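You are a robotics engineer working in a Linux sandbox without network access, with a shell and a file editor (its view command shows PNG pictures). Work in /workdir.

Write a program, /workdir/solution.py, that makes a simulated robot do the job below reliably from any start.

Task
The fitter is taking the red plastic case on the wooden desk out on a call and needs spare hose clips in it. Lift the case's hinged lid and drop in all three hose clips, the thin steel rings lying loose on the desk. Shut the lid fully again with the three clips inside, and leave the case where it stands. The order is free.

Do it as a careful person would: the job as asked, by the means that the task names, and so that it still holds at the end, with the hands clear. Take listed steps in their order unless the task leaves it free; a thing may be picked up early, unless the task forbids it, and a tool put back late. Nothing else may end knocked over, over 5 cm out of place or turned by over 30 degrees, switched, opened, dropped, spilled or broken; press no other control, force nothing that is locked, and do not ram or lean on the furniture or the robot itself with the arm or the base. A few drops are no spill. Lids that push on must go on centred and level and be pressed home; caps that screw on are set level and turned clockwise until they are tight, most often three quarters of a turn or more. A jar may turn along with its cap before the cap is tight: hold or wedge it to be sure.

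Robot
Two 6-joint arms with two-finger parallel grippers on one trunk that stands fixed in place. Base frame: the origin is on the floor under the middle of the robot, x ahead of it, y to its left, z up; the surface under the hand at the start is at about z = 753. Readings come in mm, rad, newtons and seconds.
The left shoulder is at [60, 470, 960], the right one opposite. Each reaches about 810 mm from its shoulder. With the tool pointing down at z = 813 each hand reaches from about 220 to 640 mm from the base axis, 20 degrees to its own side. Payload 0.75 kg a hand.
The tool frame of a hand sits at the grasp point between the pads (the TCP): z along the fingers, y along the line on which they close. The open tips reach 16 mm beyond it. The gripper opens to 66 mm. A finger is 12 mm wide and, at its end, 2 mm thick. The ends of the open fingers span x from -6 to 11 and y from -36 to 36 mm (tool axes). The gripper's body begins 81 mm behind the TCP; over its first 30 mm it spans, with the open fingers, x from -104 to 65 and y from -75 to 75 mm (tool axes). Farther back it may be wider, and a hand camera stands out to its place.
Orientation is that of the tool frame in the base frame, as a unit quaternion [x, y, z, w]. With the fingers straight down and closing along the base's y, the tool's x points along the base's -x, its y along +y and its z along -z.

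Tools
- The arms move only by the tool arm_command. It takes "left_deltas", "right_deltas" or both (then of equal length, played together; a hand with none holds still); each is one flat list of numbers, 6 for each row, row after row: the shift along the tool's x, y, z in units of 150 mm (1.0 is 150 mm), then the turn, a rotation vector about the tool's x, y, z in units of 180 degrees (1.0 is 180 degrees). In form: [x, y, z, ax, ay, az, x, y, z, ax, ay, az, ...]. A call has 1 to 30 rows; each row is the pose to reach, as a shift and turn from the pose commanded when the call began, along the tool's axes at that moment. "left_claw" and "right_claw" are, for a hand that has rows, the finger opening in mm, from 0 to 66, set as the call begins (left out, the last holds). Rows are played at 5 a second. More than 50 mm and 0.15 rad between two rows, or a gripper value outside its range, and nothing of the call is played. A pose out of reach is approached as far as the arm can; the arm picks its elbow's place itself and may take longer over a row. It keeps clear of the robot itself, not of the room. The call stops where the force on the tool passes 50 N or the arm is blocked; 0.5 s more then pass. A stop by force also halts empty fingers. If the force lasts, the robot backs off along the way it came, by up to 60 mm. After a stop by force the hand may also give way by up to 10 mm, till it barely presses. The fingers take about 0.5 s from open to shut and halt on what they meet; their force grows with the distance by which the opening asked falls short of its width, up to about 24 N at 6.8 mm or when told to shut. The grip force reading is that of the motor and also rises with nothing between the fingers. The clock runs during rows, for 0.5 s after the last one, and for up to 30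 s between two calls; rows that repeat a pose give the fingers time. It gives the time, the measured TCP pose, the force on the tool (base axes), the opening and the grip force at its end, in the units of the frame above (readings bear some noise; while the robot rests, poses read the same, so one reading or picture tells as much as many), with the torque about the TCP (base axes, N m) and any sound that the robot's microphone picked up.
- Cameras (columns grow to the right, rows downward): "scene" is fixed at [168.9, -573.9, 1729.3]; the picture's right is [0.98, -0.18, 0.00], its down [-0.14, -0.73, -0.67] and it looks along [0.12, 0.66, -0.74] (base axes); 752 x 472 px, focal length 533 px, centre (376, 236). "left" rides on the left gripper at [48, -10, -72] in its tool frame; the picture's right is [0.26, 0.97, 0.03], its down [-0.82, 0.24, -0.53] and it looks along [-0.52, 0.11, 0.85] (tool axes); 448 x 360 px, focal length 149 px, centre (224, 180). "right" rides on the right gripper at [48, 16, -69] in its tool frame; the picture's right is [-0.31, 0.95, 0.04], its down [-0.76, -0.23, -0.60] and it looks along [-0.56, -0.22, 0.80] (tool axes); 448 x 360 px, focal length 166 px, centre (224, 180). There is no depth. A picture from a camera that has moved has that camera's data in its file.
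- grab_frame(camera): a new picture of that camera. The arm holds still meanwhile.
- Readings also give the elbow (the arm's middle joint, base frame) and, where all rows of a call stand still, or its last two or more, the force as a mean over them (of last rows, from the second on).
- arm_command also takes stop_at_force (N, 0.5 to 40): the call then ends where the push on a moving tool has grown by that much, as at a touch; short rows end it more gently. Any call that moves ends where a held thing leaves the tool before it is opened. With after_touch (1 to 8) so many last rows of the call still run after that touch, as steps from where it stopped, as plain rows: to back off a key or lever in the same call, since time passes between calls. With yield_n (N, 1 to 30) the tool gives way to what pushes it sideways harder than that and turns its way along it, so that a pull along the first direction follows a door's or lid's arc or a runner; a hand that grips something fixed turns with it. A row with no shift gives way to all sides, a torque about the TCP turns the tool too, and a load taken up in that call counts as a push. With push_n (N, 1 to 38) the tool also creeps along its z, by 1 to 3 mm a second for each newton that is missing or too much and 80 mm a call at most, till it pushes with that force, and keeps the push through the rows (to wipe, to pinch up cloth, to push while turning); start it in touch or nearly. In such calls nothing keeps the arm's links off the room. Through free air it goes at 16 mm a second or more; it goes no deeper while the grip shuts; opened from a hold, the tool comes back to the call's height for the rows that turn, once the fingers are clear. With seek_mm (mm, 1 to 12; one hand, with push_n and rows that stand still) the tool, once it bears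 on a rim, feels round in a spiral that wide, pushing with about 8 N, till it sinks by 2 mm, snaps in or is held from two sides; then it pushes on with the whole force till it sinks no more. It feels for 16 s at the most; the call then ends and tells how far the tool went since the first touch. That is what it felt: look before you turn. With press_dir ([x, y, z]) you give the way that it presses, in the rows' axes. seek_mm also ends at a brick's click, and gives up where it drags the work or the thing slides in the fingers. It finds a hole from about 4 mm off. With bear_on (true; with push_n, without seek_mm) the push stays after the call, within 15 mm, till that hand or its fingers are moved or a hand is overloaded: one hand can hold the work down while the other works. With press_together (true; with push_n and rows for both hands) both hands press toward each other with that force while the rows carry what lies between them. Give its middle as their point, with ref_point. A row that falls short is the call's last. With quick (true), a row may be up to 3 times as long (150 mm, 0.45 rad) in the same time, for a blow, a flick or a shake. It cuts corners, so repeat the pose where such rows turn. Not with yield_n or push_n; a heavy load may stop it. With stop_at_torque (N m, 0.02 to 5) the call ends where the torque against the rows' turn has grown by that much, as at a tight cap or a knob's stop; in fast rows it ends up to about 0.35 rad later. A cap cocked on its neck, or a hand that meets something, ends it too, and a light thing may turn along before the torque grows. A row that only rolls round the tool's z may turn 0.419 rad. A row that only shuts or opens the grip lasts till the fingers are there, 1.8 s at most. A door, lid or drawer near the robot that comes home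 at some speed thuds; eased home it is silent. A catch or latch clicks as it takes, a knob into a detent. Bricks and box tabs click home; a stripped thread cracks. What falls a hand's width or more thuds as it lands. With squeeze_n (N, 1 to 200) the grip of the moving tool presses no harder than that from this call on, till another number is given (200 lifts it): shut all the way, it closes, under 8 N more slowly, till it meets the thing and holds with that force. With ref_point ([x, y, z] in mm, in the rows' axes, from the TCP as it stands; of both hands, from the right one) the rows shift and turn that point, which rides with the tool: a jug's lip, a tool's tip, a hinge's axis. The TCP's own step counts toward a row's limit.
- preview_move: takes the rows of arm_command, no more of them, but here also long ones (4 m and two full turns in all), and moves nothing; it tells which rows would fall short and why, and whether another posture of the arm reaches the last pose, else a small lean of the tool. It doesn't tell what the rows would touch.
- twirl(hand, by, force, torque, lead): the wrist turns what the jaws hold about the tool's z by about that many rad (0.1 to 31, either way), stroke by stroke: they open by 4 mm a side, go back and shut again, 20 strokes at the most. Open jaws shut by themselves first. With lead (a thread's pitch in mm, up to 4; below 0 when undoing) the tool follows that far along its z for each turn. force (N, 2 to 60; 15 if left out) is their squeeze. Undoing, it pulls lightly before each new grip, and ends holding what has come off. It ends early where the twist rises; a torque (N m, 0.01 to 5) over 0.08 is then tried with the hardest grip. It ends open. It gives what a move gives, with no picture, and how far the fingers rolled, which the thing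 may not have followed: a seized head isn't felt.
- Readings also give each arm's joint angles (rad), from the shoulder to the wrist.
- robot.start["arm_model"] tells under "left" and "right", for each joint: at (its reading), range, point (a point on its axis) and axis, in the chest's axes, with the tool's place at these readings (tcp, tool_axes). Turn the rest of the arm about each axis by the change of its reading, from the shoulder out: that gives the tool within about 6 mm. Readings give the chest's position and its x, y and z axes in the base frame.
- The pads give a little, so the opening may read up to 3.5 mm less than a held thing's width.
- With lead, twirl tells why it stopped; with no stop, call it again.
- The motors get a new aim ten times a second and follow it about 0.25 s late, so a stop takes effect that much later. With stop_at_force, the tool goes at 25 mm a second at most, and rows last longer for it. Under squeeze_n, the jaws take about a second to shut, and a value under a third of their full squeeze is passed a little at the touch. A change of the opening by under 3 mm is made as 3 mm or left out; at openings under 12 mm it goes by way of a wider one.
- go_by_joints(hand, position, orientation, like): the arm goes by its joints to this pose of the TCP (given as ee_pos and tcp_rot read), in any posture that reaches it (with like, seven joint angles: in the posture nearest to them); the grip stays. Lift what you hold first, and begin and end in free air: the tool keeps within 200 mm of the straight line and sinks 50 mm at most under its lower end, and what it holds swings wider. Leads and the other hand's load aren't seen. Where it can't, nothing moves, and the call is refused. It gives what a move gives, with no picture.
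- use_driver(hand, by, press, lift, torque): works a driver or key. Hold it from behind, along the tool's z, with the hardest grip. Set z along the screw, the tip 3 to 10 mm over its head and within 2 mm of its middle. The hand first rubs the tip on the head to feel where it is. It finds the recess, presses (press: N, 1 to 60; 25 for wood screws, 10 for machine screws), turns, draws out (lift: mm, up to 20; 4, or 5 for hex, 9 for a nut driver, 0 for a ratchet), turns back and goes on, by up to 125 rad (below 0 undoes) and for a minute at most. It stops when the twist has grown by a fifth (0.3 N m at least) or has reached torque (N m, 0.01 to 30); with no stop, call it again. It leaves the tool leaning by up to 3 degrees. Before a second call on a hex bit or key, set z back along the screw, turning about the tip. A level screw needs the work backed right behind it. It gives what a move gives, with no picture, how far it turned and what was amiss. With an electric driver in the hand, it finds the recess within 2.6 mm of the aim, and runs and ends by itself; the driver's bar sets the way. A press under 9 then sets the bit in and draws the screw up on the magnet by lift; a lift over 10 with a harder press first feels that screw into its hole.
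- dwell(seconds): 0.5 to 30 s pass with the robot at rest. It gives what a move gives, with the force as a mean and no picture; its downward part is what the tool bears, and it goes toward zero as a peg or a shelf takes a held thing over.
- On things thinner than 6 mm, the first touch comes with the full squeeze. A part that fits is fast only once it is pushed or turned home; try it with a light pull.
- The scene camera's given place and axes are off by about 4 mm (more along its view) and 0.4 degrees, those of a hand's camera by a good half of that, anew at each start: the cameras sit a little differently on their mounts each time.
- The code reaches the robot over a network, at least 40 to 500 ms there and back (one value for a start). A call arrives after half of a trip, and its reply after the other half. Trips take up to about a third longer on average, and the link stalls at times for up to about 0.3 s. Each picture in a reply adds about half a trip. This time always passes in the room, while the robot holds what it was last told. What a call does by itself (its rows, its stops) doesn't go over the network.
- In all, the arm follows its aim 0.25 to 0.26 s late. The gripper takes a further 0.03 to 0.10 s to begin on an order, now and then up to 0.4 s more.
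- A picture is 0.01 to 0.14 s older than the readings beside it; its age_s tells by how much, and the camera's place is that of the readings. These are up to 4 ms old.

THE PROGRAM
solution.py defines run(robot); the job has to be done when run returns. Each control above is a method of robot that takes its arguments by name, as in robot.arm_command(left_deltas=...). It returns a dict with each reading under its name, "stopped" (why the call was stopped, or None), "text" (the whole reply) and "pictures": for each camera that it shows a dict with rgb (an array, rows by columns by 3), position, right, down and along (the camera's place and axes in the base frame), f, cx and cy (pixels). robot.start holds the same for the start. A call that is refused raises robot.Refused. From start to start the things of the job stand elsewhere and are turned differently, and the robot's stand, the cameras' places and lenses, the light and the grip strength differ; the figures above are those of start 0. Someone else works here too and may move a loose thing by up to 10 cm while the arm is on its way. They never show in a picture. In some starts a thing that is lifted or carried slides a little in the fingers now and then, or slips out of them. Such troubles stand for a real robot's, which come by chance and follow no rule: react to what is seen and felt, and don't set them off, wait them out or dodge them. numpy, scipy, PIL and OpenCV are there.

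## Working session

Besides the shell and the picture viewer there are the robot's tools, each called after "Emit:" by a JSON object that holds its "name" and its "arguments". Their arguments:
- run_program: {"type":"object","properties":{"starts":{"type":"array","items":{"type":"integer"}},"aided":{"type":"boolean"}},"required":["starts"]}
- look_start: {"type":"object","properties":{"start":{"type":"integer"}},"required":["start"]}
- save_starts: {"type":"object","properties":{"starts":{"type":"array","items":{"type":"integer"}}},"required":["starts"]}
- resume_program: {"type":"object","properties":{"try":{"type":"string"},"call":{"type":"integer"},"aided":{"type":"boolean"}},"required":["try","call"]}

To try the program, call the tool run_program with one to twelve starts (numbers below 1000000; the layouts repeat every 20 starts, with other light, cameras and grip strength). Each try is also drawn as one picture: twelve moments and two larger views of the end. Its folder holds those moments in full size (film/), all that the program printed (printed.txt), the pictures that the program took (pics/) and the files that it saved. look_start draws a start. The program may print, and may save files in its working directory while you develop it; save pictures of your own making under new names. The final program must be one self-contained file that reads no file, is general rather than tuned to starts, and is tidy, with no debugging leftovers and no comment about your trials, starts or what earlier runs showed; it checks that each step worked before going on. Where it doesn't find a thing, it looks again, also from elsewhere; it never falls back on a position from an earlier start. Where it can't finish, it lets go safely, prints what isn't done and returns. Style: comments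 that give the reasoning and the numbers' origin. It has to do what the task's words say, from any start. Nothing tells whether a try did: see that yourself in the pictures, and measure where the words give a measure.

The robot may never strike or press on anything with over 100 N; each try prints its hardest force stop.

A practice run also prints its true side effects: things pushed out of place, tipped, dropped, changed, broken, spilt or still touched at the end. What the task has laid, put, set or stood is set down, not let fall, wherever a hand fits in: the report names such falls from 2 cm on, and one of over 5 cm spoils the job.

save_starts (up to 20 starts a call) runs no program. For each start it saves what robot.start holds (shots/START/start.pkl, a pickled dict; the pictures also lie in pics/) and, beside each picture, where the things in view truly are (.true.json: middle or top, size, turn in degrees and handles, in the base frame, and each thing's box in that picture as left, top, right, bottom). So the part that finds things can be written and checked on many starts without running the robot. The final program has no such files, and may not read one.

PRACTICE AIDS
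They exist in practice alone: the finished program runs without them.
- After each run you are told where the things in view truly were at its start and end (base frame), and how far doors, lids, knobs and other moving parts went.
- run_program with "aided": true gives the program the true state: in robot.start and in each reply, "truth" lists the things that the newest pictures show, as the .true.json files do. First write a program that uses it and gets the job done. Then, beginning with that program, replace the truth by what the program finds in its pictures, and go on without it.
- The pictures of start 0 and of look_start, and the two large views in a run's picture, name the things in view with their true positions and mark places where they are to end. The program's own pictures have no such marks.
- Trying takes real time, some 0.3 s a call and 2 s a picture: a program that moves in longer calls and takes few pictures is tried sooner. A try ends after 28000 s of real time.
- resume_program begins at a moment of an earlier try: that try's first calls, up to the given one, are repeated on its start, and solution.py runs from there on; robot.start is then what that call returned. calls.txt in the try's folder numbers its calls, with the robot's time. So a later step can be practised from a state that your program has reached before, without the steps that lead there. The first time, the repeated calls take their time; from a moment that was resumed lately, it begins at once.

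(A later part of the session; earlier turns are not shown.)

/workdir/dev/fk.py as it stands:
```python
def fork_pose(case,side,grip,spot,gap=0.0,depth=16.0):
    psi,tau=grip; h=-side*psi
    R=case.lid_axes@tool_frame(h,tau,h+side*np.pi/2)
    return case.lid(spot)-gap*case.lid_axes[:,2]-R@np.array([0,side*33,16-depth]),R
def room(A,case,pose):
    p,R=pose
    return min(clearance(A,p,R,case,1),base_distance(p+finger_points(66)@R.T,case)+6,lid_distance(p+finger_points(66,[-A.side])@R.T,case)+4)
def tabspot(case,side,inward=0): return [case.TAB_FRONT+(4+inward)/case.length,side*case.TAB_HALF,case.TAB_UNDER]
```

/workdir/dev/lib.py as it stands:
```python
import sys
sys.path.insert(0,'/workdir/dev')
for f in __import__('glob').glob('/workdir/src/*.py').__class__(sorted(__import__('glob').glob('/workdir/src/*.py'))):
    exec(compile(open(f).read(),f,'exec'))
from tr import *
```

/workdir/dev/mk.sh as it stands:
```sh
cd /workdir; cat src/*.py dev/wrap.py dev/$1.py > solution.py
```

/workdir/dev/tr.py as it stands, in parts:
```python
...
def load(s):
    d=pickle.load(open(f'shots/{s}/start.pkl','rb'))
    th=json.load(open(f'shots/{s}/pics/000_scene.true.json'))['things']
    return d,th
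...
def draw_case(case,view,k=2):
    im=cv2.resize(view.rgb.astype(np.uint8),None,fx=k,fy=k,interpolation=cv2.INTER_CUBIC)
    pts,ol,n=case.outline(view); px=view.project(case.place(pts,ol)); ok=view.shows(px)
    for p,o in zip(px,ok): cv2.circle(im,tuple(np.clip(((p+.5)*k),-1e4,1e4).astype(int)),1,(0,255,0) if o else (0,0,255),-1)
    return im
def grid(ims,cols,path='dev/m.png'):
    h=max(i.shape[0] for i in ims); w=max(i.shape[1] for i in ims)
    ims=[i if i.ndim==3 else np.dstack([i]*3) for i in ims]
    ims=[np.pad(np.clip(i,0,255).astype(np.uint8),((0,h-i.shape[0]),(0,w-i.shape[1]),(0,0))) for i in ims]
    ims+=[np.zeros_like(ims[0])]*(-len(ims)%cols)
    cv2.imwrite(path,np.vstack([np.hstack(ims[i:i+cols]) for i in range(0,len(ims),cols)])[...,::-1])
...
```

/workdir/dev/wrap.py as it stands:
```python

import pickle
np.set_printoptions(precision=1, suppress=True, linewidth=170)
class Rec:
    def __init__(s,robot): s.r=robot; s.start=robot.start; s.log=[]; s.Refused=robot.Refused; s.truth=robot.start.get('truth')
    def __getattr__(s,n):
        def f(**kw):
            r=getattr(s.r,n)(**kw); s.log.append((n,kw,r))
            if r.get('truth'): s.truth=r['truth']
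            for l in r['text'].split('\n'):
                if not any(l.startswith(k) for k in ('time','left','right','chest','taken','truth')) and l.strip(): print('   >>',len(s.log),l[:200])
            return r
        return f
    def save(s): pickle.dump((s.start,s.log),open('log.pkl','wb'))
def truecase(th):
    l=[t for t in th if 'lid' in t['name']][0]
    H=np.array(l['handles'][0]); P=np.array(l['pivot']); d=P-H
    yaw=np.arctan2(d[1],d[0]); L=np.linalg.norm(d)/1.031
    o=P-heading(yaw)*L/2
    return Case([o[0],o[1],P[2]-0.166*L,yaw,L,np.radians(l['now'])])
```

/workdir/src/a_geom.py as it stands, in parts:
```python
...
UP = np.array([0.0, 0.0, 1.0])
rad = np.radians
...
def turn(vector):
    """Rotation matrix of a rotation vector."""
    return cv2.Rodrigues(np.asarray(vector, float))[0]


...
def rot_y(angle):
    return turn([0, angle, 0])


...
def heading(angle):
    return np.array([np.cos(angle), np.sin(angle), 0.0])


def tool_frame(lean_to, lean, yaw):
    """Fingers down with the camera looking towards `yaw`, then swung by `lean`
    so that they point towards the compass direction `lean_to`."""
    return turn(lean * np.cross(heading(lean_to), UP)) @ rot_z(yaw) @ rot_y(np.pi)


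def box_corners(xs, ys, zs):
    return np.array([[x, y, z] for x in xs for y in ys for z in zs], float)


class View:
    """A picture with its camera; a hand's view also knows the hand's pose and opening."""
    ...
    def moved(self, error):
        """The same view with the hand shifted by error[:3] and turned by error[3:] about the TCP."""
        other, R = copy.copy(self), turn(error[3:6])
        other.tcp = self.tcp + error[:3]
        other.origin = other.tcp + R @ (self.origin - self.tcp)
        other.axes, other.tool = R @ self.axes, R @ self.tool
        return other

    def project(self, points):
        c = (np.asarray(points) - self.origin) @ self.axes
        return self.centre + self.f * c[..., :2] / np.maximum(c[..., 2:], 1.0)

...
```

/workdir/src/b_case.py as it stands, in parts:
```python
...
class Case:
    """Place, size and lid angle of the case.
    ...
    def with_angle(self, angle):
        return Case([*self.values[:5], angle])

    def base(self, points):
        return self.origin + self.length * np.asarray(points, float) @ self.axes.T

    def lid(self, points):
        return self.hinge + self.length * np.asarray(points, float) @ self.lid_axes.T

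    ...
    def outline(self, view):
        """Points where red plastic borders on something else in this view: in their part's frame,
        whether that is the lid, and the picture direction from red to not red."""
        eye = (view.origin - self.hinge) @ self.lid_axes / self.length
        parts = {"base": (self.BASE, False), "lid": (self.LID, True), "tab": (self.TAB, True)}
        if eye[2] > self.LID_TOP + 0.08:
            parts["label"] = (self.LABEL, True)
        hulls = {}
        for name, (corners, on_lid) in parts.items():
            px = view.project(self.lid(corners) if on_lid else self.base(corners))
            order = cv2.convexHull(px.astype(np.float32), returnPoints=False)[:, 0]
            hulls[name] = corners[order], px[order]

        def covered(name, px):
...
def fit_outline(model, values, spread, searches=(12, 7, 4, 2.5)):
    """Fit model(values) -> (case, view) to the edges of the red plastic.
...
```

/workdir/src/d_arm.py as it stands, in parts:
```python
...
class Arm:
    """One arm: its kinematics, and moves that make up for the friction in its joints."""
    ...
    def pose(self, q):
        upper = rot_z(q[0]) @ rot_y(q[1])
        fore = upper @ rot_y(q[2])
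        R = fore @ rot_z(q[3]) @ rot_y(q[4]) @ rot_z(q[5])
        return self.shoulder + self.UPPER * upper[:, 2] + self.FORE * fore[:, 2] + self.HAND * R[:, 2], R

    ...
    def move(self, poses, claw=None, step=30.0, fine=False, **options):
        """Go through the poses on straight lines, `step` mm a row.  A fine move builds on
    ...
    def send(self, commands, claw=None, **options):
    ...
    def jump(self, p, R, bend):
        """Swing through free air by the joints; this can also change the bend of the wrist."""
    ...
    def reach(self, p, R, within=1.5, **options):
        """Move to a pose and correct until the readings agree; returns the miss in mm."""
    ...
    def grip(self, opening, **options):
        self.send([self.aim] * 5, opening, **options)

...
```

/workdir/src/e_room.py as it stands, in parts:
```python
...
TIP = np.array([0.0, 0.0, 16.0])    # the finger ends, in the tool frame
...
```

View /workdir/dev/m.png

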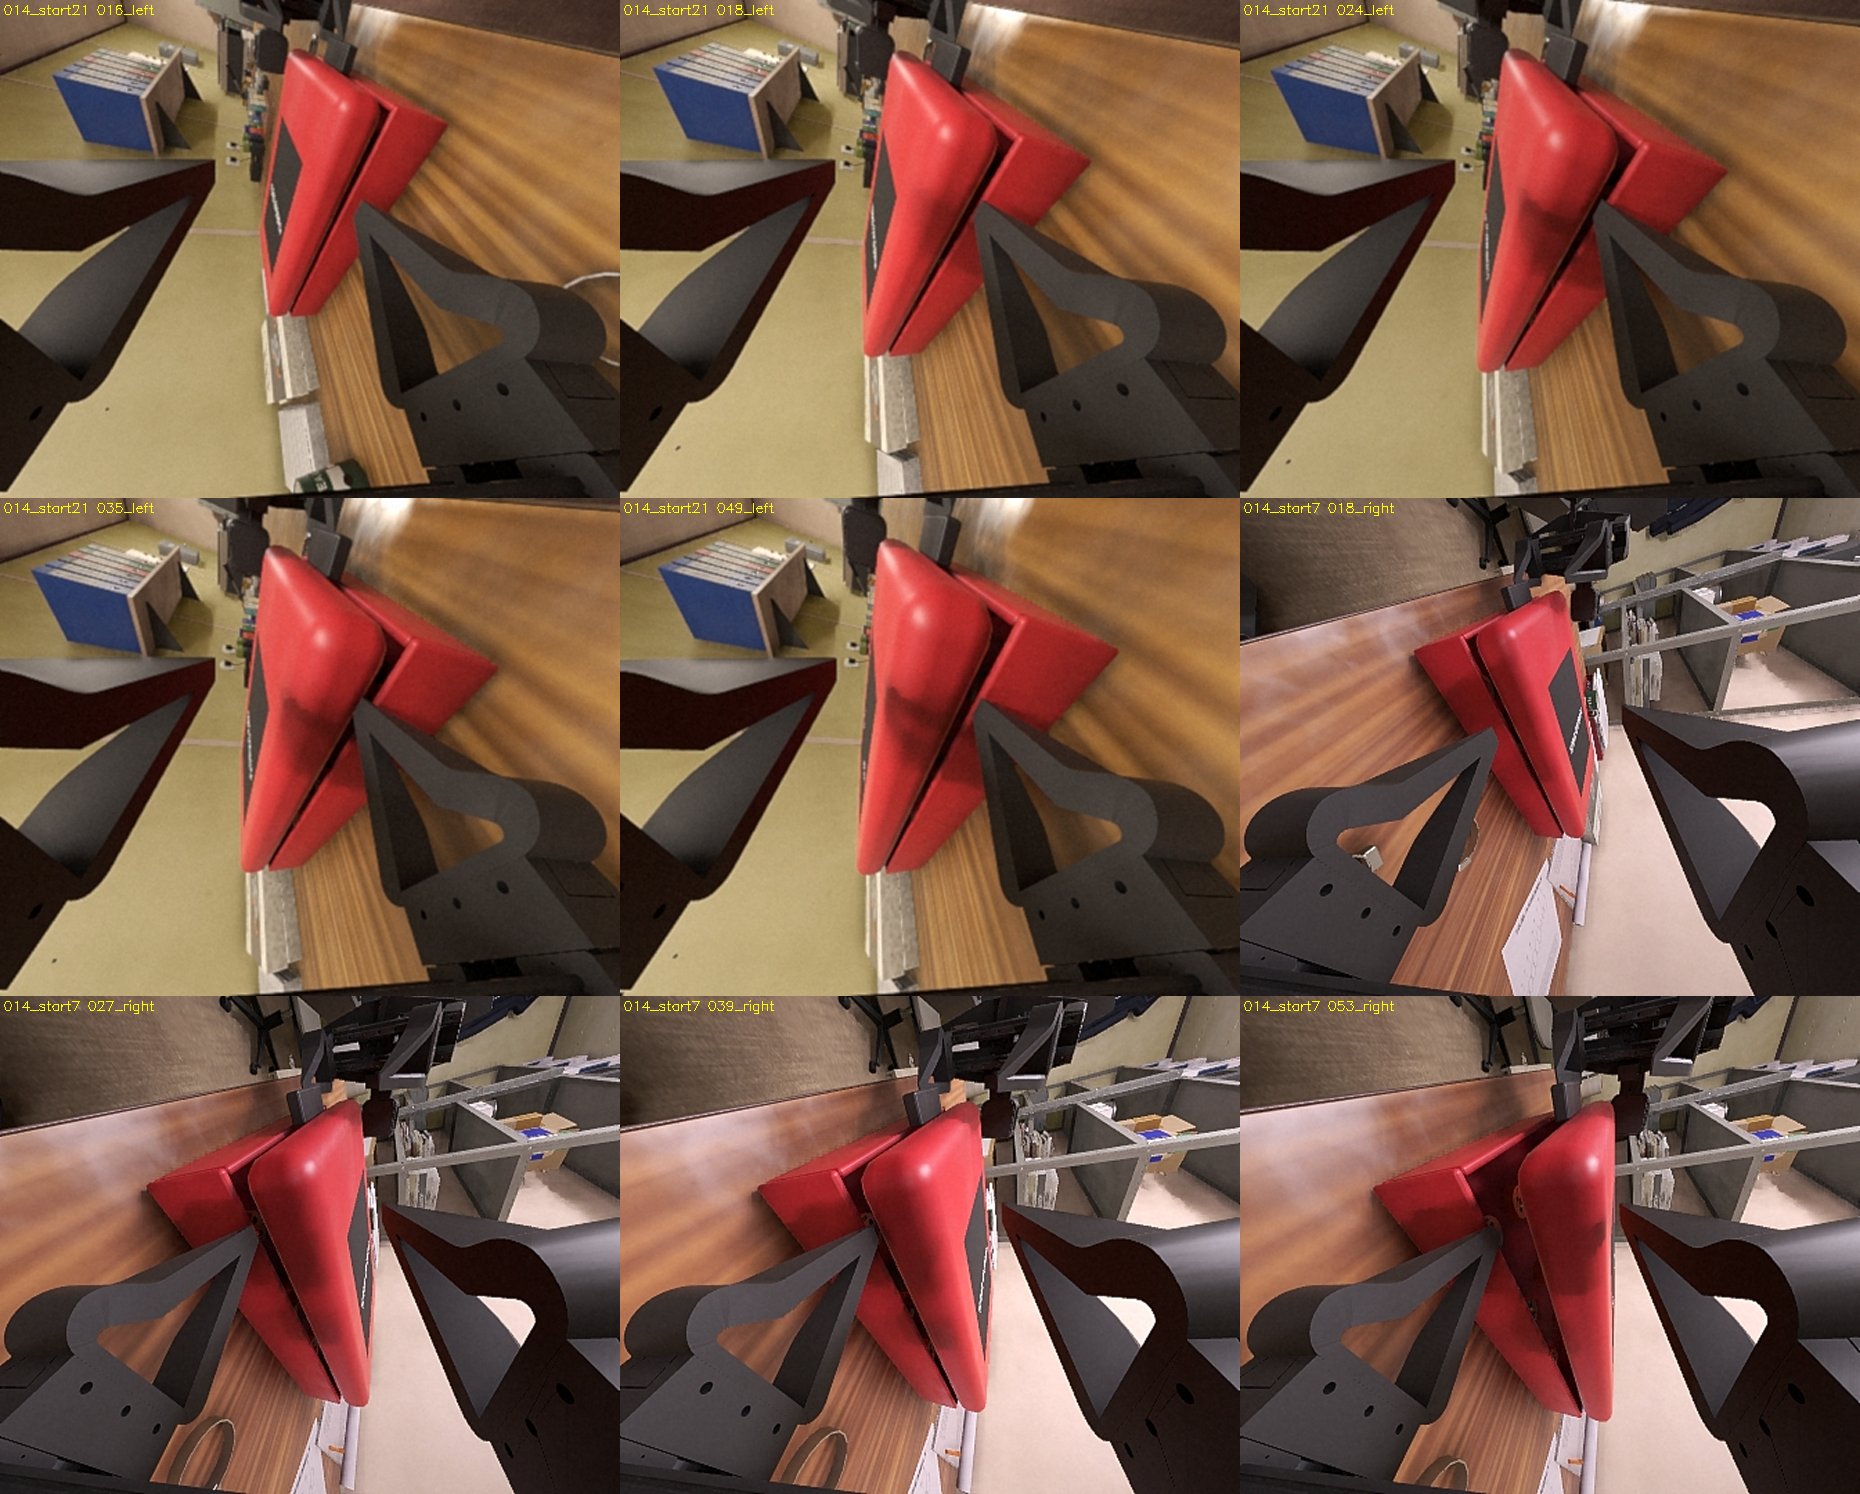

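```bash
cd /workdir && cat dev/fk.py > dev/pre.py; cat >> dev/pre.py <<'E'
class X: pass
def setup(robot):
    S=X(); rb=S.rb=Rec(robot); rd=S.rd=dict(robot.start); case=S.case=truecase(rb.truth); c0=case
    arms=[Arm(rb,rd,n) for n in ('left','right')]
    def true():
        c=truecase(rb.truth); b=[t for t in rb.truth if t['name']=='red tool case' and 'tilt' in t]
        return (c.values-c0.values*[1,1,1,1,1,0])[[0,1,3,5]]*[1,1,57.3,57.3],b and b[0]['tilt']
    out=[]
    for A in arms:
        for psi in range(50,81,5):
            for tau in range(60,86,5):
                g=(rad(psi),rad(tau))
                m=min(room(A,k,fork_pose(k,A.side,g,tabspot(k,A.side),gap)) for k,gap in [(case,10)]+[(case.with_angle(rad(a)),0) for a in (15,)])
                out.append((min(m,12)+.1*tau+0.01*A.side*case.lid([-1,0,0])[1],m,psi,tau,A))
    _,m,psi,tau,A=max(out,key=lambda o:o[0]); g=(rad(psi),rad(tau)); B=[a for a in arms if a is not A][0]
    for Y in arms:
        if abs(Y.p[1])<400: Y.jump(np.array([300,470*Y.side,1158.]),rot_y(np.pi),1)
        Y.err=np.zeros(6)
    def look(Y,tag=None,fit=True):
        v=Y.look()
        x,sh=fit_outline(lambda e:(case,v.moved(e)),Y.err,[10,10,10,.07,.07,.07],(25,14,7,4,2.5))
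        if fit: Y.err=x
        w=v.moved(x); tip=(w.tcp+w.tool@TIP-case.base([-.5,Y.side*case.HALF_WIDTH,case.RIM]))@case.axes*[1,-Y.side,1]
        if tag: print(tag,'sh %.2f'%sh,'tip',tip,'o%.0f'%B.opening,'FB',np.round(rd[B.name+'_wrist_force']),'FA',np.round(rd[A.name+'_wrist_force']),'true',*true())
        return tip
    def cmd(Y,pose): return pose[0]-Y.err[:3],turn(-Y.err[3:])@pose[1]
    p,R=fork_pose(case,A.side,g,tabspot(case,A.side),10)
    A.jump(p-R[:,2]*90+UP*200,R,1)
    A.move([(p-R[:,2]*90+UP*60,R)],claw=66); look(A)
    A.reach(*cmd(A,(p-R[:,2]*40,R)),within=3); look(A)
    A.reach(*cmd(A,(p,R)),step=10,within=3)
    S.A,S.B,S.look,S.cmd,S.true,S.pA=A,B,look,cmd,true,cmd(A,(p,R))
    return S
def nudge(Y,d,n=3):
    p0,R0=Y.aim; Y.send([(p0+d*(i+1)/n,R0) for i in range(n)])
E
cat dev/pre.py > dev/e11.py; cat >> dev/e11.py <<'E'
def run(robot):
    S=setup(robot); A,B,look,cmd,case=S.A,S.B,S.look,S.cmd,S.case
    try:
        inw=-B.side*case.axes[:,1]; h=case.yaw-B.side*rad(85); Q=tool_frame(h,rad(58),h)
        q=case.base([-.41,B.side*case.HALF_WIDTH,case.RIM])-UP*17-Q@np.array([-6,0,16])
        B.jump(q-inw*60+UP*200,Q,1)
        B.move([(q-inw*60+UP*60,Q)],claw=0); look(B)
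        B.move([cmd(B,(q-inw*15+UP*15,Q))]); look(B)
        B.reach(*cmd(B,(q-inw*3,Q)),step=8,within=2)
        A.move([(S.pA[0]+UP*28,S.pA[1])],step=8); look(B,'start')
        for k in range(2):
            nudge(B,inw*10); nudge(A,-inw*6); look(B,'push')
        for k in range(5):
            nudge(A,UP*10); look(B,'up')
            if S.true()[0][3]>1.5 or S.rd[A.name+'_wrist_force'][2]<-41: break
    finally: S.rb.save()
E
cat dev/pre.py > dev/e12.py; cat >> dev/e12.py <<'E'
def run(robot):
    S=setup(robot); A,B,look,cmd,case=S.A,S.B,S.look,S.cmd,S.case
    try:
        h=case.yaw-B.side*rad(45); Q=tool_frame(h,rad(50),h); inw=heading(h)
        q=case.base([-.5,B.side*case.HALF_WIDTH,case.RIM])-UP*20+inw*12-Q@np.array([-6,0,16])
        B.jump(q-inw*50+UP*200,Q,1)
        B.move([(q-inw*50+UP*70,Q)],claw=40); look(B)
        B.move([cmd(B,(q-inw*20+UP*15,Q))]); look(B)
        B.reach(*cmd(B,(q,Q)),step=8,within=2); look(B,'start')
        B.grip(0); look(B,'pinch')
        A.move([(S.pA[0]+UP*28,S.pA[1])],step=8); look(B,'lift')
        for k in range(5):
            nudge(A,UP*10); look(B,'up')
            if S.true()[0][3]>1.5 or S.rd[A.name+'_wrist_force'][2]<-41: break
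    finally: S.rb.save()
E
sh dev/mk.sh e12
```

```text
(no output)
```

Emit:
{"name": "run_program", "arguments": {"starts": [21,9,13], "aided": true}}

```text
start 21: the program crashed; ended at 16 s after 11 calls; force stops 0; side effects: none; picture: runs/015_start21/film.png
truly, at the start (base frame, mm): tool case lid middle [557.0, -49.0, 827.0], turned to -0.0 degrees (shut 0.0, open 60.0); hose clip middle [356.0, -373.0, 752.0], turned -177.0 degrees; hose clip middle [426.0, 232.0, 752.0], turned -13.0 degrees; hose clip middle [519.0, -263.0, 752.0], turned -112.0 degrees
truly, at the end (base frame, mm): tool case lid middle [557.0, -49.0, 827.0], turned to -0.0 degrees (shut 0.0, open 60.0); hose clip middle [356.0, -373.0, 752.0], turned -177.0 degrees; hose clip middle [426.0, 232.0, 752.0], turned -13.0 degrees; hose clip middle [519.0, -263.0, 752.0], turned -112.0 degrees; threading die middle [447.0, -42.0, 759.0], turned -97.0 degrees; threading die middle [439.0, -111.0, 759.0], turned -97.0 degrees; threading die middle [449.0, 28.0, 759.0], turned -99.0 degrees; red tool case middle [558.0, -49.0, 776.0], turned -94.0 degrees; threading die middle [553.0, -118.0, 759.0], turned -93.0 degrees; threading die middle [666.0, -128.0, 759.0], turned -99.0 degrees
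truly, parts that move: tool case lid turns from 0 (shut) to 60 (open) degrees: -0 at the start, -0 to -0 on the way, -0 at the end
Traceback (most recent call last):
  File "solution.py", line 514, in run
    B.move([(q-inw*50+UP*70,Q)],claw=40); look(B)
    ~~~~~~^^^^^^^^^^^^^^^^^^^^^^^^^^^^^^
  File "solution.py", line 332, in move
    raise GiveUp(f"the {self.name} arm cannot follow its path")
<run_path>.GiveUp: the left arm cannot follow its path

start 9: the program crashed; ended at 17 s after 11 calls; force stops 0; side effects: none; picture: runs/015_start9/film.png
truly, at the start (base frame, mm): tool case lid middle [526.0, 107.0, 823.0], turned to -0.0 degrees (shut 0.0, open 60.0); hose clip middle [479.0, -280.0, 750.0], turned 174.0 degrees; hose clip middle [431.0, 450.0, 750.0], turned -16.0 degrees; hose clip middle [541.0, -271.0, 750.0], turned -133.0 degrees
truly, at the end (base frame, mm): tool case lid middle [526.0, 107.0, 823.0], turned to -0.0 degrees (shut 0.0, open 60.0); hose clip middle [479.0, -280.0, 750.0], turned 174.0 degrees; hose clip middle [431.0, 450.0, 750.0], turned -16.0 degrees; hose clip middle [541.0, -271.0, 750.0], turned -133.0 degrees; threading die middle [421.0, 94.0, 757.0], turned -86.0 degrees; threading die middle [409.0, 160.0, 757.0], turned -88.0 degrees; threading die middle [426.0, 27.0, 757.0], turned -86.0 degrees; red tool case middle [527.0, 108.0, 773.0], turned -83.0 degrees
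truly, parts that move: tool case lid turns from 0 (shut) to 60 (open) degrees: -0 at the start, -0 to -0 on the way, -0 at the end
Traceback (most recent call last):
  File "solution.py", line 514, in run
    B.move([(q-inw*50+UP*70,Q)],claw=40); look(B)
    ~~~~~~^^^^^^^^^^^^^^^^^^^^^^^^^^^^^^
  File "solution.py", line 332, in move
    raise GiveUp(f"the {self.name} arm cannot follow its path")
<run_path>.GiveUp: the right arm cannot follow its path

start 13: the program ran to its end; ended at 42 s after 35 calls; force stops 0; side effects: none; picture: runs/015_start13/film.png
truly, at the start (base frame, mm): tool case lid middle [494.0, 125.0, 821.0], turned to -0.0 degrees (shut 0.0, open 60.0); hose clip middle [462.0, -239.0, 756.0], turned -71.0 degrees; hose clip middle [426.0, 437.0, 756.0], turned 74.0 degrees; hose clip middle [462.0, -136.0, 756.0], turned 177.0 degrees
truly, at the end (base frame, mm): tool case lid middle [510.0, 137.0, 821.0], turned to -0.0 degrees (shut 0.0, open 60.0); hose clip middle [462.0, -239.0, 756.0], turned -71.0 degrees; hose clip middle [426.0, 437.0, 756.0], turned 74.0 degrees; hose clip middle [462.0, -136.0, 756.0], turned 177.0 degrees; threading die middle [412.0, 140.0, 762.0], turned -96.0 degrees; threading die middle [412.0, 201.0, 762.0], turned -97.0 degrees; red tool case middle [511.0, 137.0, 776.0], turned -93.0 degrees
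truly, parts that move: tool case lid turns from 0 (shut) to 60 (open) degrees: -0 at the start, -0 to -0 on the way, -0 at the end
start sh 0.71 tip [  5.    6.3 -24.7] o40 FB [-2.  2. -9.] FA [ -4.   2. -11.] true [0. 0. 0. 0.] 0
pinch sh 0.84 tip [  2.   -2.1 -30.8] o0 FB [-1.  2. -9.] FA [ -5.   2. -10.] true [15.5 12.9 -1.1  0. ] 0
lift sh 0.84 tip [  2.1  -2.5 -30.8] o0 FB [ -1.   1. -10.] FA [  6.  -0. -16.] true [15.5 12.9 -1.1  0. ] 0
up sh 0.88 tip [  2.1  -2.4 -30.8] o0 FB [-0.  2. -9.] FA [  5.  -1. -16.] true [15.5 12.9 -1.1  0. ] 0
up sh 0.88 tip [  2.1  -2.6 -30.8] o0 FB [ 0.  2. -9.] FA [  6.  -1. -17.] true [15.5 12.9 -1.1  0. ] 0
up sh 0.86 tip [  2.1  -2.4 -30.7] o0 FB [-1.  2. -8.] FA [  5.  -4. -16.] true [15.5 12.9 -1.1  0. ] 0
up sh 0.89 tip [  2.   -2.4 -30.7] o0 FB [-1.  2. -9.] FA [  6.  -3. -17.] true [15.5 12.9 -1.1  0. ] 0
up sh 0.84 tip [  2.2  -2.6 -30.6] o0 FB [ 0.  2. -9.] FA [  6.  -4. -15.] true [15.5 12.9 -1.1  0. ] 0
```

```bash
cd /workdir && sh dev/mk.sh e11
```

```text
(no output)
```

Emit:
{"name": "run_program", "arguments": {"starts": [21,9,13], "aided": true}}

```text
start 21: the program crashed; ended at 38 s after 35 calls; force stops 1, the hardest at 50 N; side effects: tool case lid is still touched; picture: runs/016_start21/film.png
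truly, at the start (base frame, mm): tool case lid middle [557.0, -49.0, 827.0], turned to -0.0 degrees (shut 0.0, open 60.0); hose clip middle [356.0, -373.0, 752.0], turned -177.0 degrees; hose clip middle [426.0, 232.0, 752.0], turned -13.0 degrees; hose clip middle [519.0, -263.0, 752.0], turned -112.0 degrees
truly, at the end (base frame, mm): tool case lid middle [556.0, -57.0, 828.0], turned to 0.1 degrees (shut 0.0, open 60.0); hose clip middle [356.0, -373.0, 752.0], turned -177.0 degrees; hose clip middle [426.0, 232.0, 752.0], turned -13.0 degrees; hose clip middle [519.0, -263.0, 752.0], turned -112.0 degrees; threading die middle [446.0, -53.0, 759.0], turned -95.0 degrees; threading die middle [440.0, -123.0, 759.0], turned -95.0 degrees; red tool case middle [557.0, -57.0, 776.0], turned -92.0 degrees; threading die middle [554.0, -126.0, 759.0], turned -91.0 degrees; threading die middle [668.0, -132.0, 759.0], turned -97.0 degrees; supplier card middle [702.0, 343.0, 747.0], turned -31.0 degrees; small mug middle [787.0, 293.0, 789.0], turned -18.0 degrees; far pedestal top drawer middle [529.0, 427.0, 575.0], slid to 20.0 (shut 0.0, open 400.0)
truly, parts that move: tool case lid turns from 0 (shut) to 60 (open) degrees: -0 at the start, -0 to 0.1 on the way, 0.1 at the end; far pedestal top drawer slides from 0 (shut) to 400 (open) mm: 20 at the start, 20 to 20 on the way, 20 at the end
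start sh 1.00 tip [ 32.9  -7.2 -21.5] o0 FB [-1.  2. -8.] FA [  7.   8. -18.] true [0. 0. 0. 0.] 0
push sh 1.00 tip [ 36.7  -1.1 -18.8] o0 FB [-4.  8. -5.] FA [-4. -6. -8.] true [0. 0. 0. 0.] 0
push sh 1.00 tip [ 42.4   1.6 -16.2] o0 FB [-6. 12. -0.] FA [ -5. -10.  -5.] true [-0.5 -4.9  1.2  0. ] 0
up sh 1.00 tip [ 43.    0.  -15.2] o0 FB [-6. 12.  0.] FA [ -0.  -2. -17.] true [-0.5 -4.9  1.2  0. ] 0
up sh 1.00 tip [ 42.4  -0.2 -14.7] o0 FB [-5. 11. -1.] FA [  8.   7. -30.] true [-0.5 -5.9  1.5  0.1] 0
up sh 0.97 tip [ 41.9  -1.7 -19.6] o0 FB [-6. 10.  1.] FA [  8.   7. -33.] true [ 0.4 -6.8  1.5  0.1] 1
   >> 35 stops so far: 1, the hardest at 50 N
   >> 35 stopped in row 3 (right hand): the force on the tool passed its limit at 50 N (the readings are from after the stop); the commanded pose is now the measured one
Traceback (most recent call last):
  File "solution.py", line 521, in run
    nudge(A,UP*10); look(B,'up')
    ~~~~~^^^^^^^^^
  File "solution.py", line 507, in nudge
    p0,R0=Y.aim; Y.send([(p0+d*(i+1)/n,R0) for i in range(n)])
                 ~~~~~~^^^^^^^^^^^^^^^^^^^^^^^^^^^^^^^^^^^^^^^
  File "solution.py", line 353, in send
    raise GiveUp(f"the {self.name} arm was held up")
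<run_path>.GiveUp: the right arm was held up

start 9: the program ran to its end; ended at 40 s after 37 calls; force stops 0; side effects: tool case is still touched; tool case lid is still touched; picture: runs/016_start9/film.png
truly, at the start (base frame, mm): tool case lid middle [526.0, 107.0, 823.0], turned to -0.0 degrees (shut 0.0, open 60.0); hose clip middle [479.0, -280.0, 750.0], turned 174.0 degrees; hose clip middle [431.0, 450.0, 750.0], turned -16.0 degrees; hose clip middle [541.0, -271.0, 750.0], turned -133.0 degrees
truly, at the end (base frame, mm): tool case lid middle [534.0, 113.0, 841.0], turned to 0.1 degrees (shut 0.0, open 60.0); hose clip middle [479.0, -280.0, 750.0], turned 174.0 degrees; hose clip middle [431.0, 450.0, 750.0], turned -16.0 degrees; hose clip middle [541.0, -271.0, 750.0], turned -133.0 degrees; threading die middle [422.0, 101.0, 787.0], turned -87.0 degrees; threading die middle [412.0, 168.0, 787.0], turned -89.0 degrees; red tool case middle [530.0, 113.0, 792.0], turned -84.0 degrees
truly, parts that move: tool case lid turns from 0 (shut) to 60 (open) degrees: -0 at the start, -0 to 0.1 on the way, 0.1 at the end
start sh 0.67 tip [ 30.6  -6.7 -23.4] o0 FB [  2.   2. -10.] FA [  6.  -5. -23.] true [-0. -0.  0.  0.] 0
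push sh 0.74 tip [ 34.5  -1.8 -18.6] o0 FB [-3. -7. -4.] FA [ -2.   8. -12.] true [-0.   0.5 -0.2  0. ] 0
push sh 0.76 tip [ 41.9  -1.3 -14.6] o0 FB [ -4. -13.   0.] FA [ -5.   8. -10.] true [-0.5  3.4 -0.8  0. ] 0
up sh 0.78 tip [ 42.4  -2.7 -13.6] o0 FB [ -4. -12.   0.] FA [  4.  -1. -27.] true [-0.5  3.4 -0.8  0. ] 0
up sh 0.66 tip [ 42.   -4.2 -20.1] o0 FB [ -3. -13.  -0.] FA [  4.  -4. -27.] true [ 1.3  3.9 -1.   0.1] 1
up sh 0.59 tip [ 41.6  -5.4 -28.5] o0 FB [ -4. -11.  -0.] FA [  6.  -3. -28.] true [ 2.5  4.3 -1.1  0.1] 3
up sh 0.55 tip [ 41.7  -7.1 -36.5] o0 FB [ -3. -10.   0.] FA [  7.  -4. -28.] true [ 3.6  5.3 -1.1  0.1] 5
up sh 0.00 tip [ 41.5  -8.1 -45. ] o0 FB [ -5. -11.   0.] FA [  7.  -4. -27.] true [ 5.5  5.7 -1.2  0.1] 6

start 13: the program ran to its end; ended at 45 s after 38 calls; force stops 0; side effects: tool case was pushed out of place; tool case is still touched; tool case lid is still touched; picture: runs/016_start13/film.png
truly, at the start (base frame, mm): tool case lid middle [494.0, 125.0, 821.0], turned to -0.0 degrees (shut 0.0, open 60.0); hose clip middle [462.0, -239.0, 756.0], turned -71.0 degrees; hose clip middle [426.0, 437.0, 756.0], turned 74.0 degrees; hose clip middle [462.0, -136.0, 756.0], turned 177.0 degrees
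truly, at the end (base frame, mm): tool case lid middle [501.0, 136.0, 839.0], turned to 0.1 degrees (shut 0.0, open 60.0); hose clip middle [462.0, -239.0, 756.0], turned -71.0 degrees; hose clip middle [426.0, 437.0, 756.0], turned 74.0 degrees; hose clip middle [462.0, -136.0, 756.0], turned 177.0 degrees; threading die middle [398.0, 142.0, 791.0], turned -97.0 degrees; threading die middle [399.0, 203.0, 792.0], turned -98.0 degrees; red tool case middle [496.0, 136.0, 794.0], turned -94.0 degrees
truly, parts that move: tool case lid turns from 0 (shut) to 60 (open) degrees: -0 at the start, -0 to 0.1 on the way, 0.1 at the end
start sh 0.86 tip [ 28.2  -6.2 -21.3] o0 FB [-2. -0. -9.] FA [  4.  -5. -21.] true [-1.  0.  0.  0.] 0
push sh 0.89 tip [ 35.8  -0.4 -14.6] o0 FB [-4. -9. -3.] FA [ -4.   5. -14.] true [-0.5  2.9 -0.7  0. ] 0
push sh 0.87 tip [39.8  3.  -7.5] o0 FB [ -6. -12.   4.] FA [ -5.   6. -10.] true [ 0.5 10.8 -2.5  0. ] 0
up sh 0.99 tip [39.8  0.6 -6.6] o0 FB [ -8. -12.   4.] FA [  6.   0. -28.] true [ 0.5 10.8 -2.5  0.1] 0
up sh 0.89 tip [ 39.7  -2.3 -13.2] o0 FB [ -8. -11.   4.] FA [  7.  -1. -28.] true [ 1.3 10.8 -2.5  0.1] 2
up sh 0.90 tip [ 39.7  -3.9 -19.4] o0 FB [ -7. -12.   4.] FA [  6.  -0. -28.] true [ 2.5 10.8 -2.5  0.1] 3
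up sh 0.78 tip [ 40.   -6.3 -27.8] o0 FB [ -7. -12.   4.] FA [  7.  -1. -28.] true [ 3.5 10.9 -2.5  0.1] 5
up sh 0.70 tip [ 41.3  -8.2 -35.1] o0 FB [ -6. -12.   4.] FA [  7.  -1. -28.] true [ 2.9 10.9 -2.1  0.1] 7
```

```bash
cd /workdir && cat >> dev/tr.py <<'E'
def views(run,cam=None):
    s,log=pickle.load(open(f'runs/{run}/log.pkl','rb')); rd=dict(s); out=[]; th=s.get('truth')
    for i,(n,kw,r) in enumerate(log):
        rd.update({k:v for k,v in r.items() if k!='pictures'})
        if n=='grab_frame' and (cam is None or kw['camera']==cam):
            c=kw['camera']; pic=r['pictures'][c]
            hand=None if c=='scene' else (np.array(rd[c+'_ee_pos']),Rot.from_quat(rd[c+'_tcp_rot']).as_matrix(),rd[c+'_opening'])
            out.append((c,pic,hand,r.get('truth')))
    return s,out
E
cat > dev/t5.py <<'E'
exec(open('/workdir/dev/lib.py').read())
ims=[]
for run,cam,ks in (('014_start21','left',(1,2,7,14)),('014_start7','right',(2,7))):
    s,V=views(run,cam); case=Case(truecase(s['truth'])); err=np.zeros(6)
    for k,(c,pic,hand,th) in enumerate(V):
        v=View(pic,hand); side=1 if c=='left' else -1
        err,sh=fit_outline(lambda e:(case,v.moved(e)),err,[10,10,10,.07,.07,.07],(25,14,7,4,2.5)); w=v.moved(err)
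        tip=(w.tcp+w.tool@np.array([0,side*34,16])-case.base([-.5,side*case.HALF_WIDTH,case.RIM]))@case.axes*[1,-side,1]
        print(run,k,'%.2f'%sh,tip,err[:3],np.degrees(err[3:]))
        if k in ks:
            im=draw_case(case,w,2).copy()
            for P in box_corners((-6,6),(-35,-33,33,35),(16,)): cv2.circle(im,tuple(((w.project(w.tcp+w.tool@P)+.5)*2).astype(int)),1,(255,255,0),-1)
            a,b=w.project(case.base([[-.5,side*case.HALF_WIDTH,case.RIM],[.3,side*case.HALF_WIDTH,case.RIM]])); cv2.line(im,tuple(((a+.5)*2).astype(int)),tuple(((b+.5)*2).astype(int)),(0,255,255),1)
            ims.append(im[:,130:770])
grid(ims,3)
E
python3 dev/t5.py
```

```text
014_start21 0 0.96 [ 36.04 -87.97  54.65] [ 1.37  6.37 -1.2 ] [ 1.03 -2.45  0.44]
014_start21 1 0.96 [ 33.54 -26.04  19.58] [ 1.64  6.28 -1.66] [ 1.16 -2.26  0.34]
014_start21 2 0.72 [ 35.06 -10.29   4.39] [ 1.7  12.74 -6.08] [-2.91 -2.18  0.02]
014_start21 3 0.68 [ 35.14 -14.2   -0.29] [  1.7   18.71 -11.46] [-6.25 -2.72 -0.34]
014_start21 4 0.68 [ 35.46 -13.82  -1.73] [  2.31  21.66 -13.81] [-7.83 -2.72 -0.65]
014_start21 5 0.67 [ 36.01 -13.76  -2.88] [  2.49  23.14 -15.85] [-8.96 -2.59 -0.71]
014_start21 6 0.70 [ 37.23 -13.54  -4.49] [  2.65  23.94 -17.68] [-9.94 -2.47 -0.79]
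014_start21 7 0.73 [ 38.28 -11.2   -2.39] [  3.59  22.52 -15.67] [-8.84 -1.96 -0.89]
014_start21 8 0.76 [38.13 -9.92 -1.79] [  3.34  23.07 -15.01] [-8.14 -1.94 -1.12]
014_start21 9 0.74 [38.92 -9.1  -1.23] [  3.12  25.47 -14.56] [-8.28 -1.81 -1.41]
014_start21 10 0.70 [ 38.51 -10.9   -1.59] [  2.18  30.75 -15.15] [-9.27 -2.4  -1.71]
014_start21 11 0.77 [41.03 -8.25 -2.16] [  2.27  27.93 -12.34] [-7.62 -1.87 -1.57]
014_start21 12 0.81 [42.49 -5.86 -4.67] [ 1.95 25.08 -9.63] [-5.79 -1.88 -1.41]
014_start21 13 0.83 [42.87 -5.24 -6.35] [ 2.29 24.44 -8.46] [-4.82 -1.86 -1.54]
014_start21 14 0.87 [ 42.9   -3.27 -10.18] [ 2.79 22.3  -7.66] [-2.92 -2.09 -1.64]
014_start21 15 0.88 [41.75 -3.49 -9.88] [ 3.72 22.57 -5.67] [-1.54 -2.18 -1.79]
014_start7 0 0.96 [ 42.24 -87.37  60.23] [ 7.02 -7.69  2.57] [ 1.31  0.61 -2.87]
014_start7 1 0.97 [ 35.6  -26.24  20.44] [ 8.93 -7.    2.95] [ 0.92  0.8  -2.88]
014_start7 2 0.97 [36.39 -5.71  7.43] [ 9.45 -6.54  2.45] [ 0.95  0.87 -2.9 ]
014_start7 3 0.96 [36.47 -5.37  7.05] [ 9.54 -6.65  2.38] [ 0.94  0.84 -2.9 ]
014_start7 4 0.96 [35.44 -3.64  7.15] [ 9.19 -7.1   2.24] [ 1.11  0.89 -2.88]
014_start7 5 0.97 [36.07 -1.94  8.5 ] [ 9.49 -6.64  2.5 ] [ 0.98  0.91 -2.89]
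014_start7 6 0.96 [36.39 -1.96  8.29] [ 9.49 -7.67  2.49] [ 1.1   0.92 -2.82]
014_start7 7 0.98 [36.82 -1.09  8.68] [  9.79 -10.03   3.07] [ 1.07  0.97 -2.39]
014_start7 8 0.97 [38.07 -1.79  8.1 ] [ 10.   -12.81   3.66] [ 1.07  1.07 -2.03]
014_start7 9 0.98 [39.17 -1.68  7.43] [ 10.1  -14.01   4.41] [ 0.96  1.18 -1.82]
014_start7 10 0.97 [40.11 -1.7   6.22] [  9.79 -17.03   4.13] [ 1.15  1.26 -1.45]
014_start7 11 0.75 [ 37.59   1.34 -11.93] [  7.23 -18.51  -8.33] [ 2.55 -1.92 -1.4 ]
014_start7 12 0.88 [ 38.42   4.46 -13.79] [  8.13 -14.94  -9.47] [ 1.54 -1.23 -1.61]
014_start7 13 0.84 [ 38.51   5.87 -14.25] [  7.23 -15.42  -9.27] [ 1.01 -1.29 -1.58]
014_start7 14 0.81 [ 38.79   7.13 -18.69] [  7.13 -14.45 -13.9 ] [ 1.26 -2.03 -1.42]
014_start7 15 0.79 [ 38.94   8.81 -18.82] [  7.23 -12.58 -14.53] [-0.06 -2.16 -1.55]
```

View /workdir/dev/m.png

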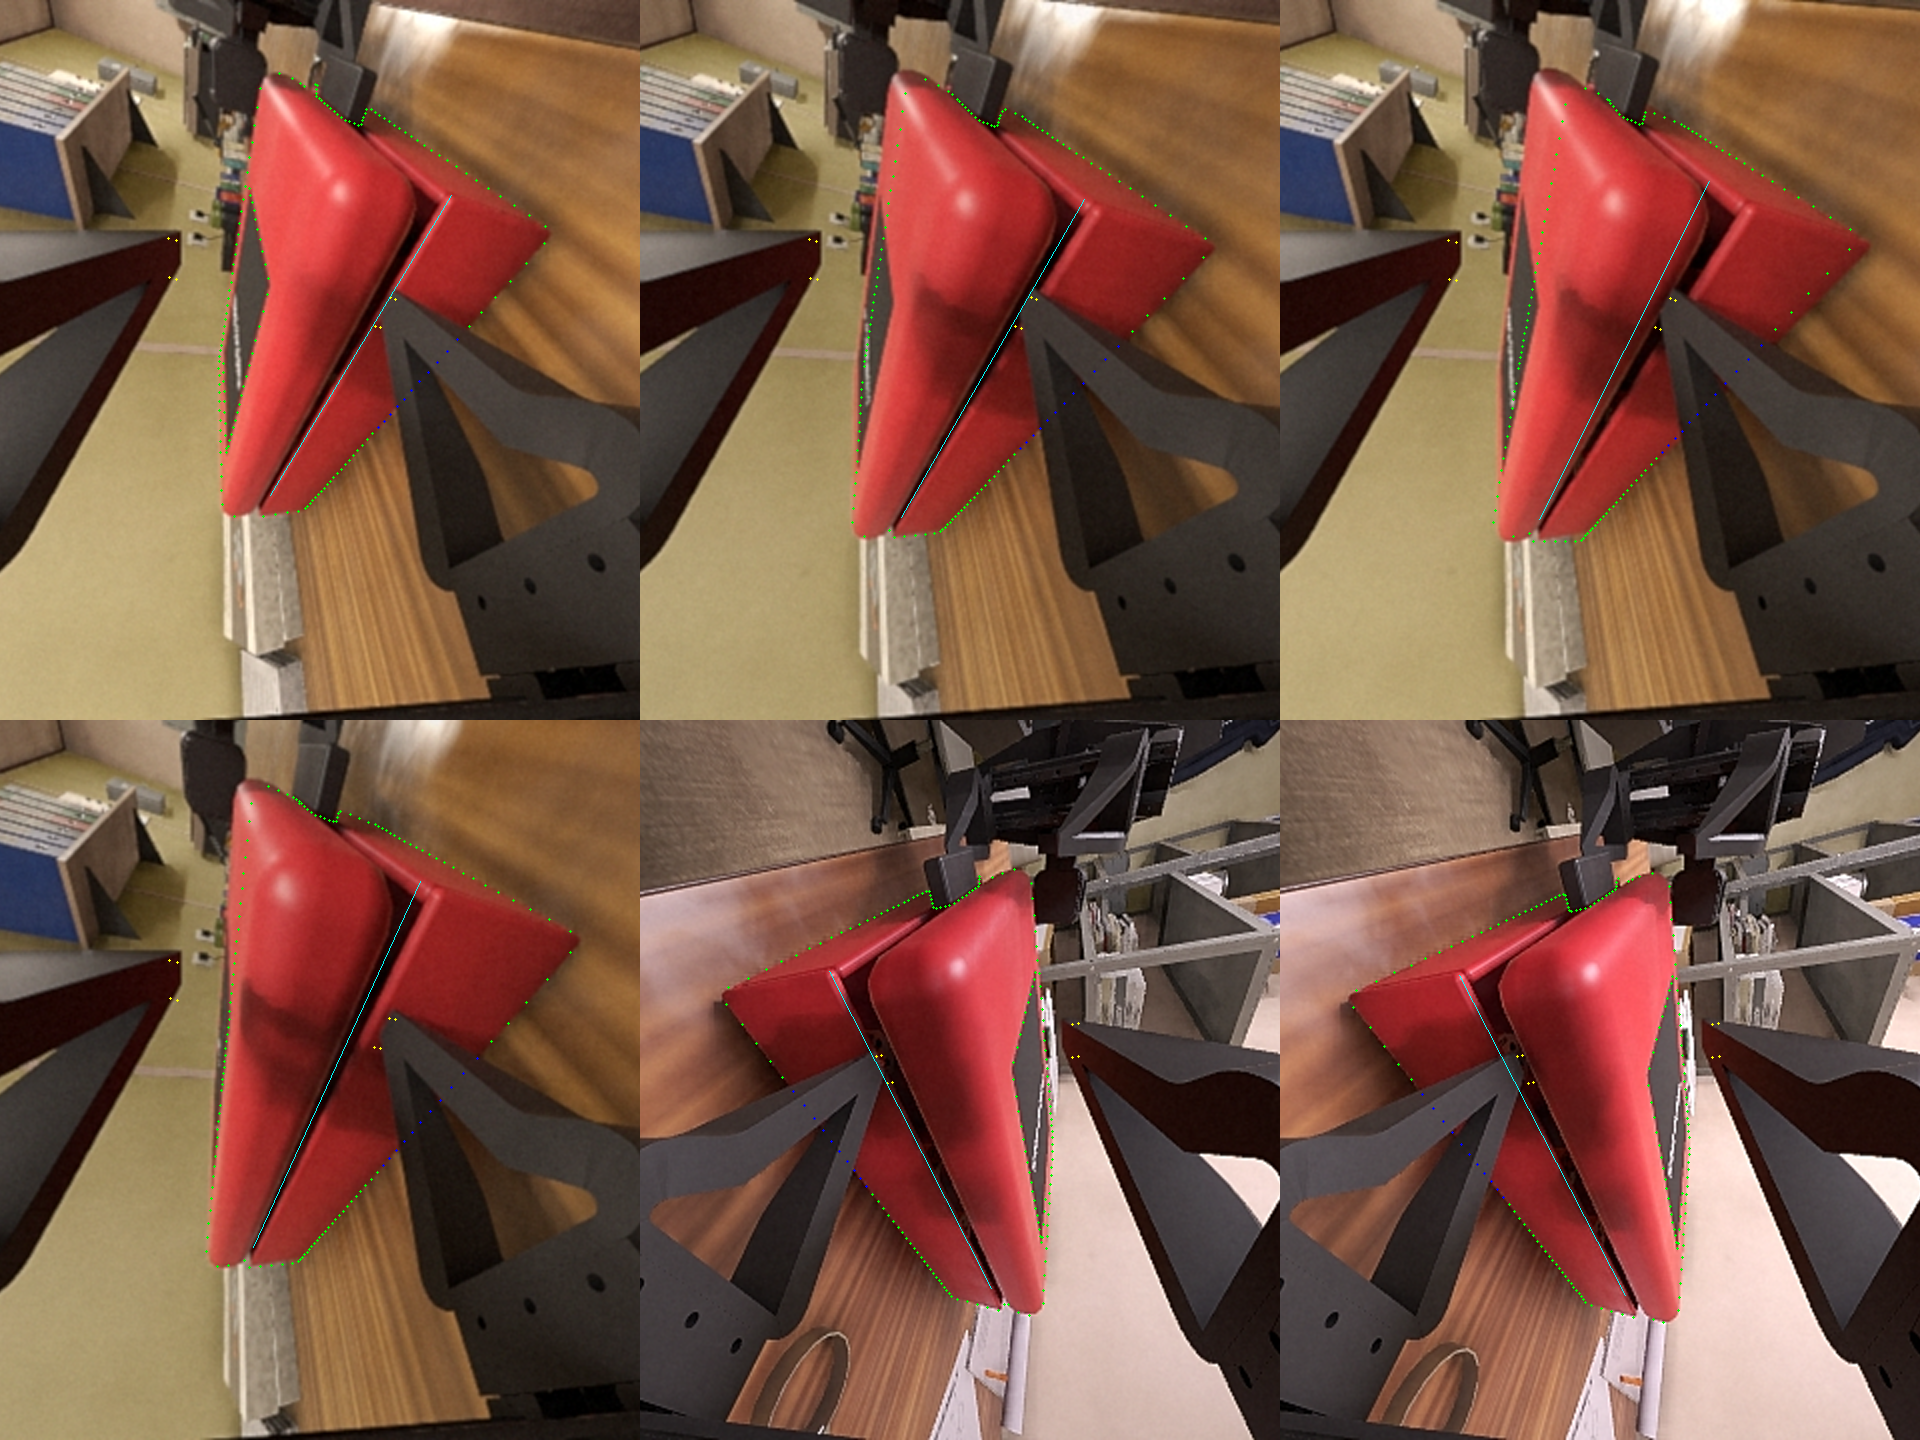

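```bash
cd /workdir && sed -i 's/if eye\[2\] > self.LID_TOP + 0.08:/if eye[2] > self.LID_TOP + 0.03:/' src/b_case.py && python3 - <<'E'
s=open('dev/pre.py').read()
s=s.replace('''        x,sh=fit_outline(lambda e:(case,v.moved(e)),Y.err,[10,10,10,.07,.07,.07],(25,14,7,4,2.5))
        if fit: Y.err=x
''','''        x,sh=max([fit_outline(lambda e:(case.with_angle(e[6]),v.moved(e)),[*Y.err,a],[10,10,10,.07,.07,.07,da],se) for se in ((25,14,7,4,2.5),(8,4,2.5)) for a,da in ((0,.002),(.05,.02))],key=lambda f:f[1])
        ang=np.degrees(x[6]); x=x[:6]; S.ang=ang
        if fit: Y.err=x
''').replace("w.tool@TIP-","w.tool@np.array([0,Y.side*34,16])-").replace("'sh %.2f'%sh,","'sh %.2f a %.1f'%(sh,ang),").replace("'o%.0f'%B.opening,","")
open('dev/pre.py','w').write(s)
E
cat dev/pre.py > dev/e13.py; cat >> dev/e13.py <<'E'
def run(robot):
    S=setup(robot); A,B,look,cmd,case=S.A,S.B,S.look,S.cmd,S.case
    try:
        A.move([(S.pA[0]+UP*45,S.pA[1])],step=8)
        inw=-B.side*case.axes[:,1]
        q,Q=fork_pose(case,B.side,(rad(80),rad(72)),[-.92,B.side*case.HALF_WIDTH,-.005],0,0)
        B.jump(q-inw*90+UP*200,Q,1)
        B.move([(q-inw*80+UP*60,Q)],claw=66); look(B,'far')
        if S.ang>1.5: return
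        B.move([cmd(B,(q-inw*35,Q))]); look(B)
        B.move([cmd(B,(q-inw*22-UP*14,Q))],step=10)
        B.move([cmd(B,(q-inw*12-UP*11,Q))],step=5); look(B)
        B.reach(*cmd(B,(q-inw*4-UP*6,Q)),step=4); look(B,'start')
        for k in range(1,8):
            nudge(B,inw*2+UP*2.5); look(B,'k%d'%k)
        for k in range(1,6):
            nudge(B,inw*1-UP*10); look(B,'d%d'%k)
            if S.ang>1.5: break
        for k in range(1,3):
            if S.ang>1.5: break
            nudge(A,UP*8); look(B,'u%d'%k)
    finally: S.rb.save()
E
sh dev/mk.sh e13
```

```text
(no output)
```

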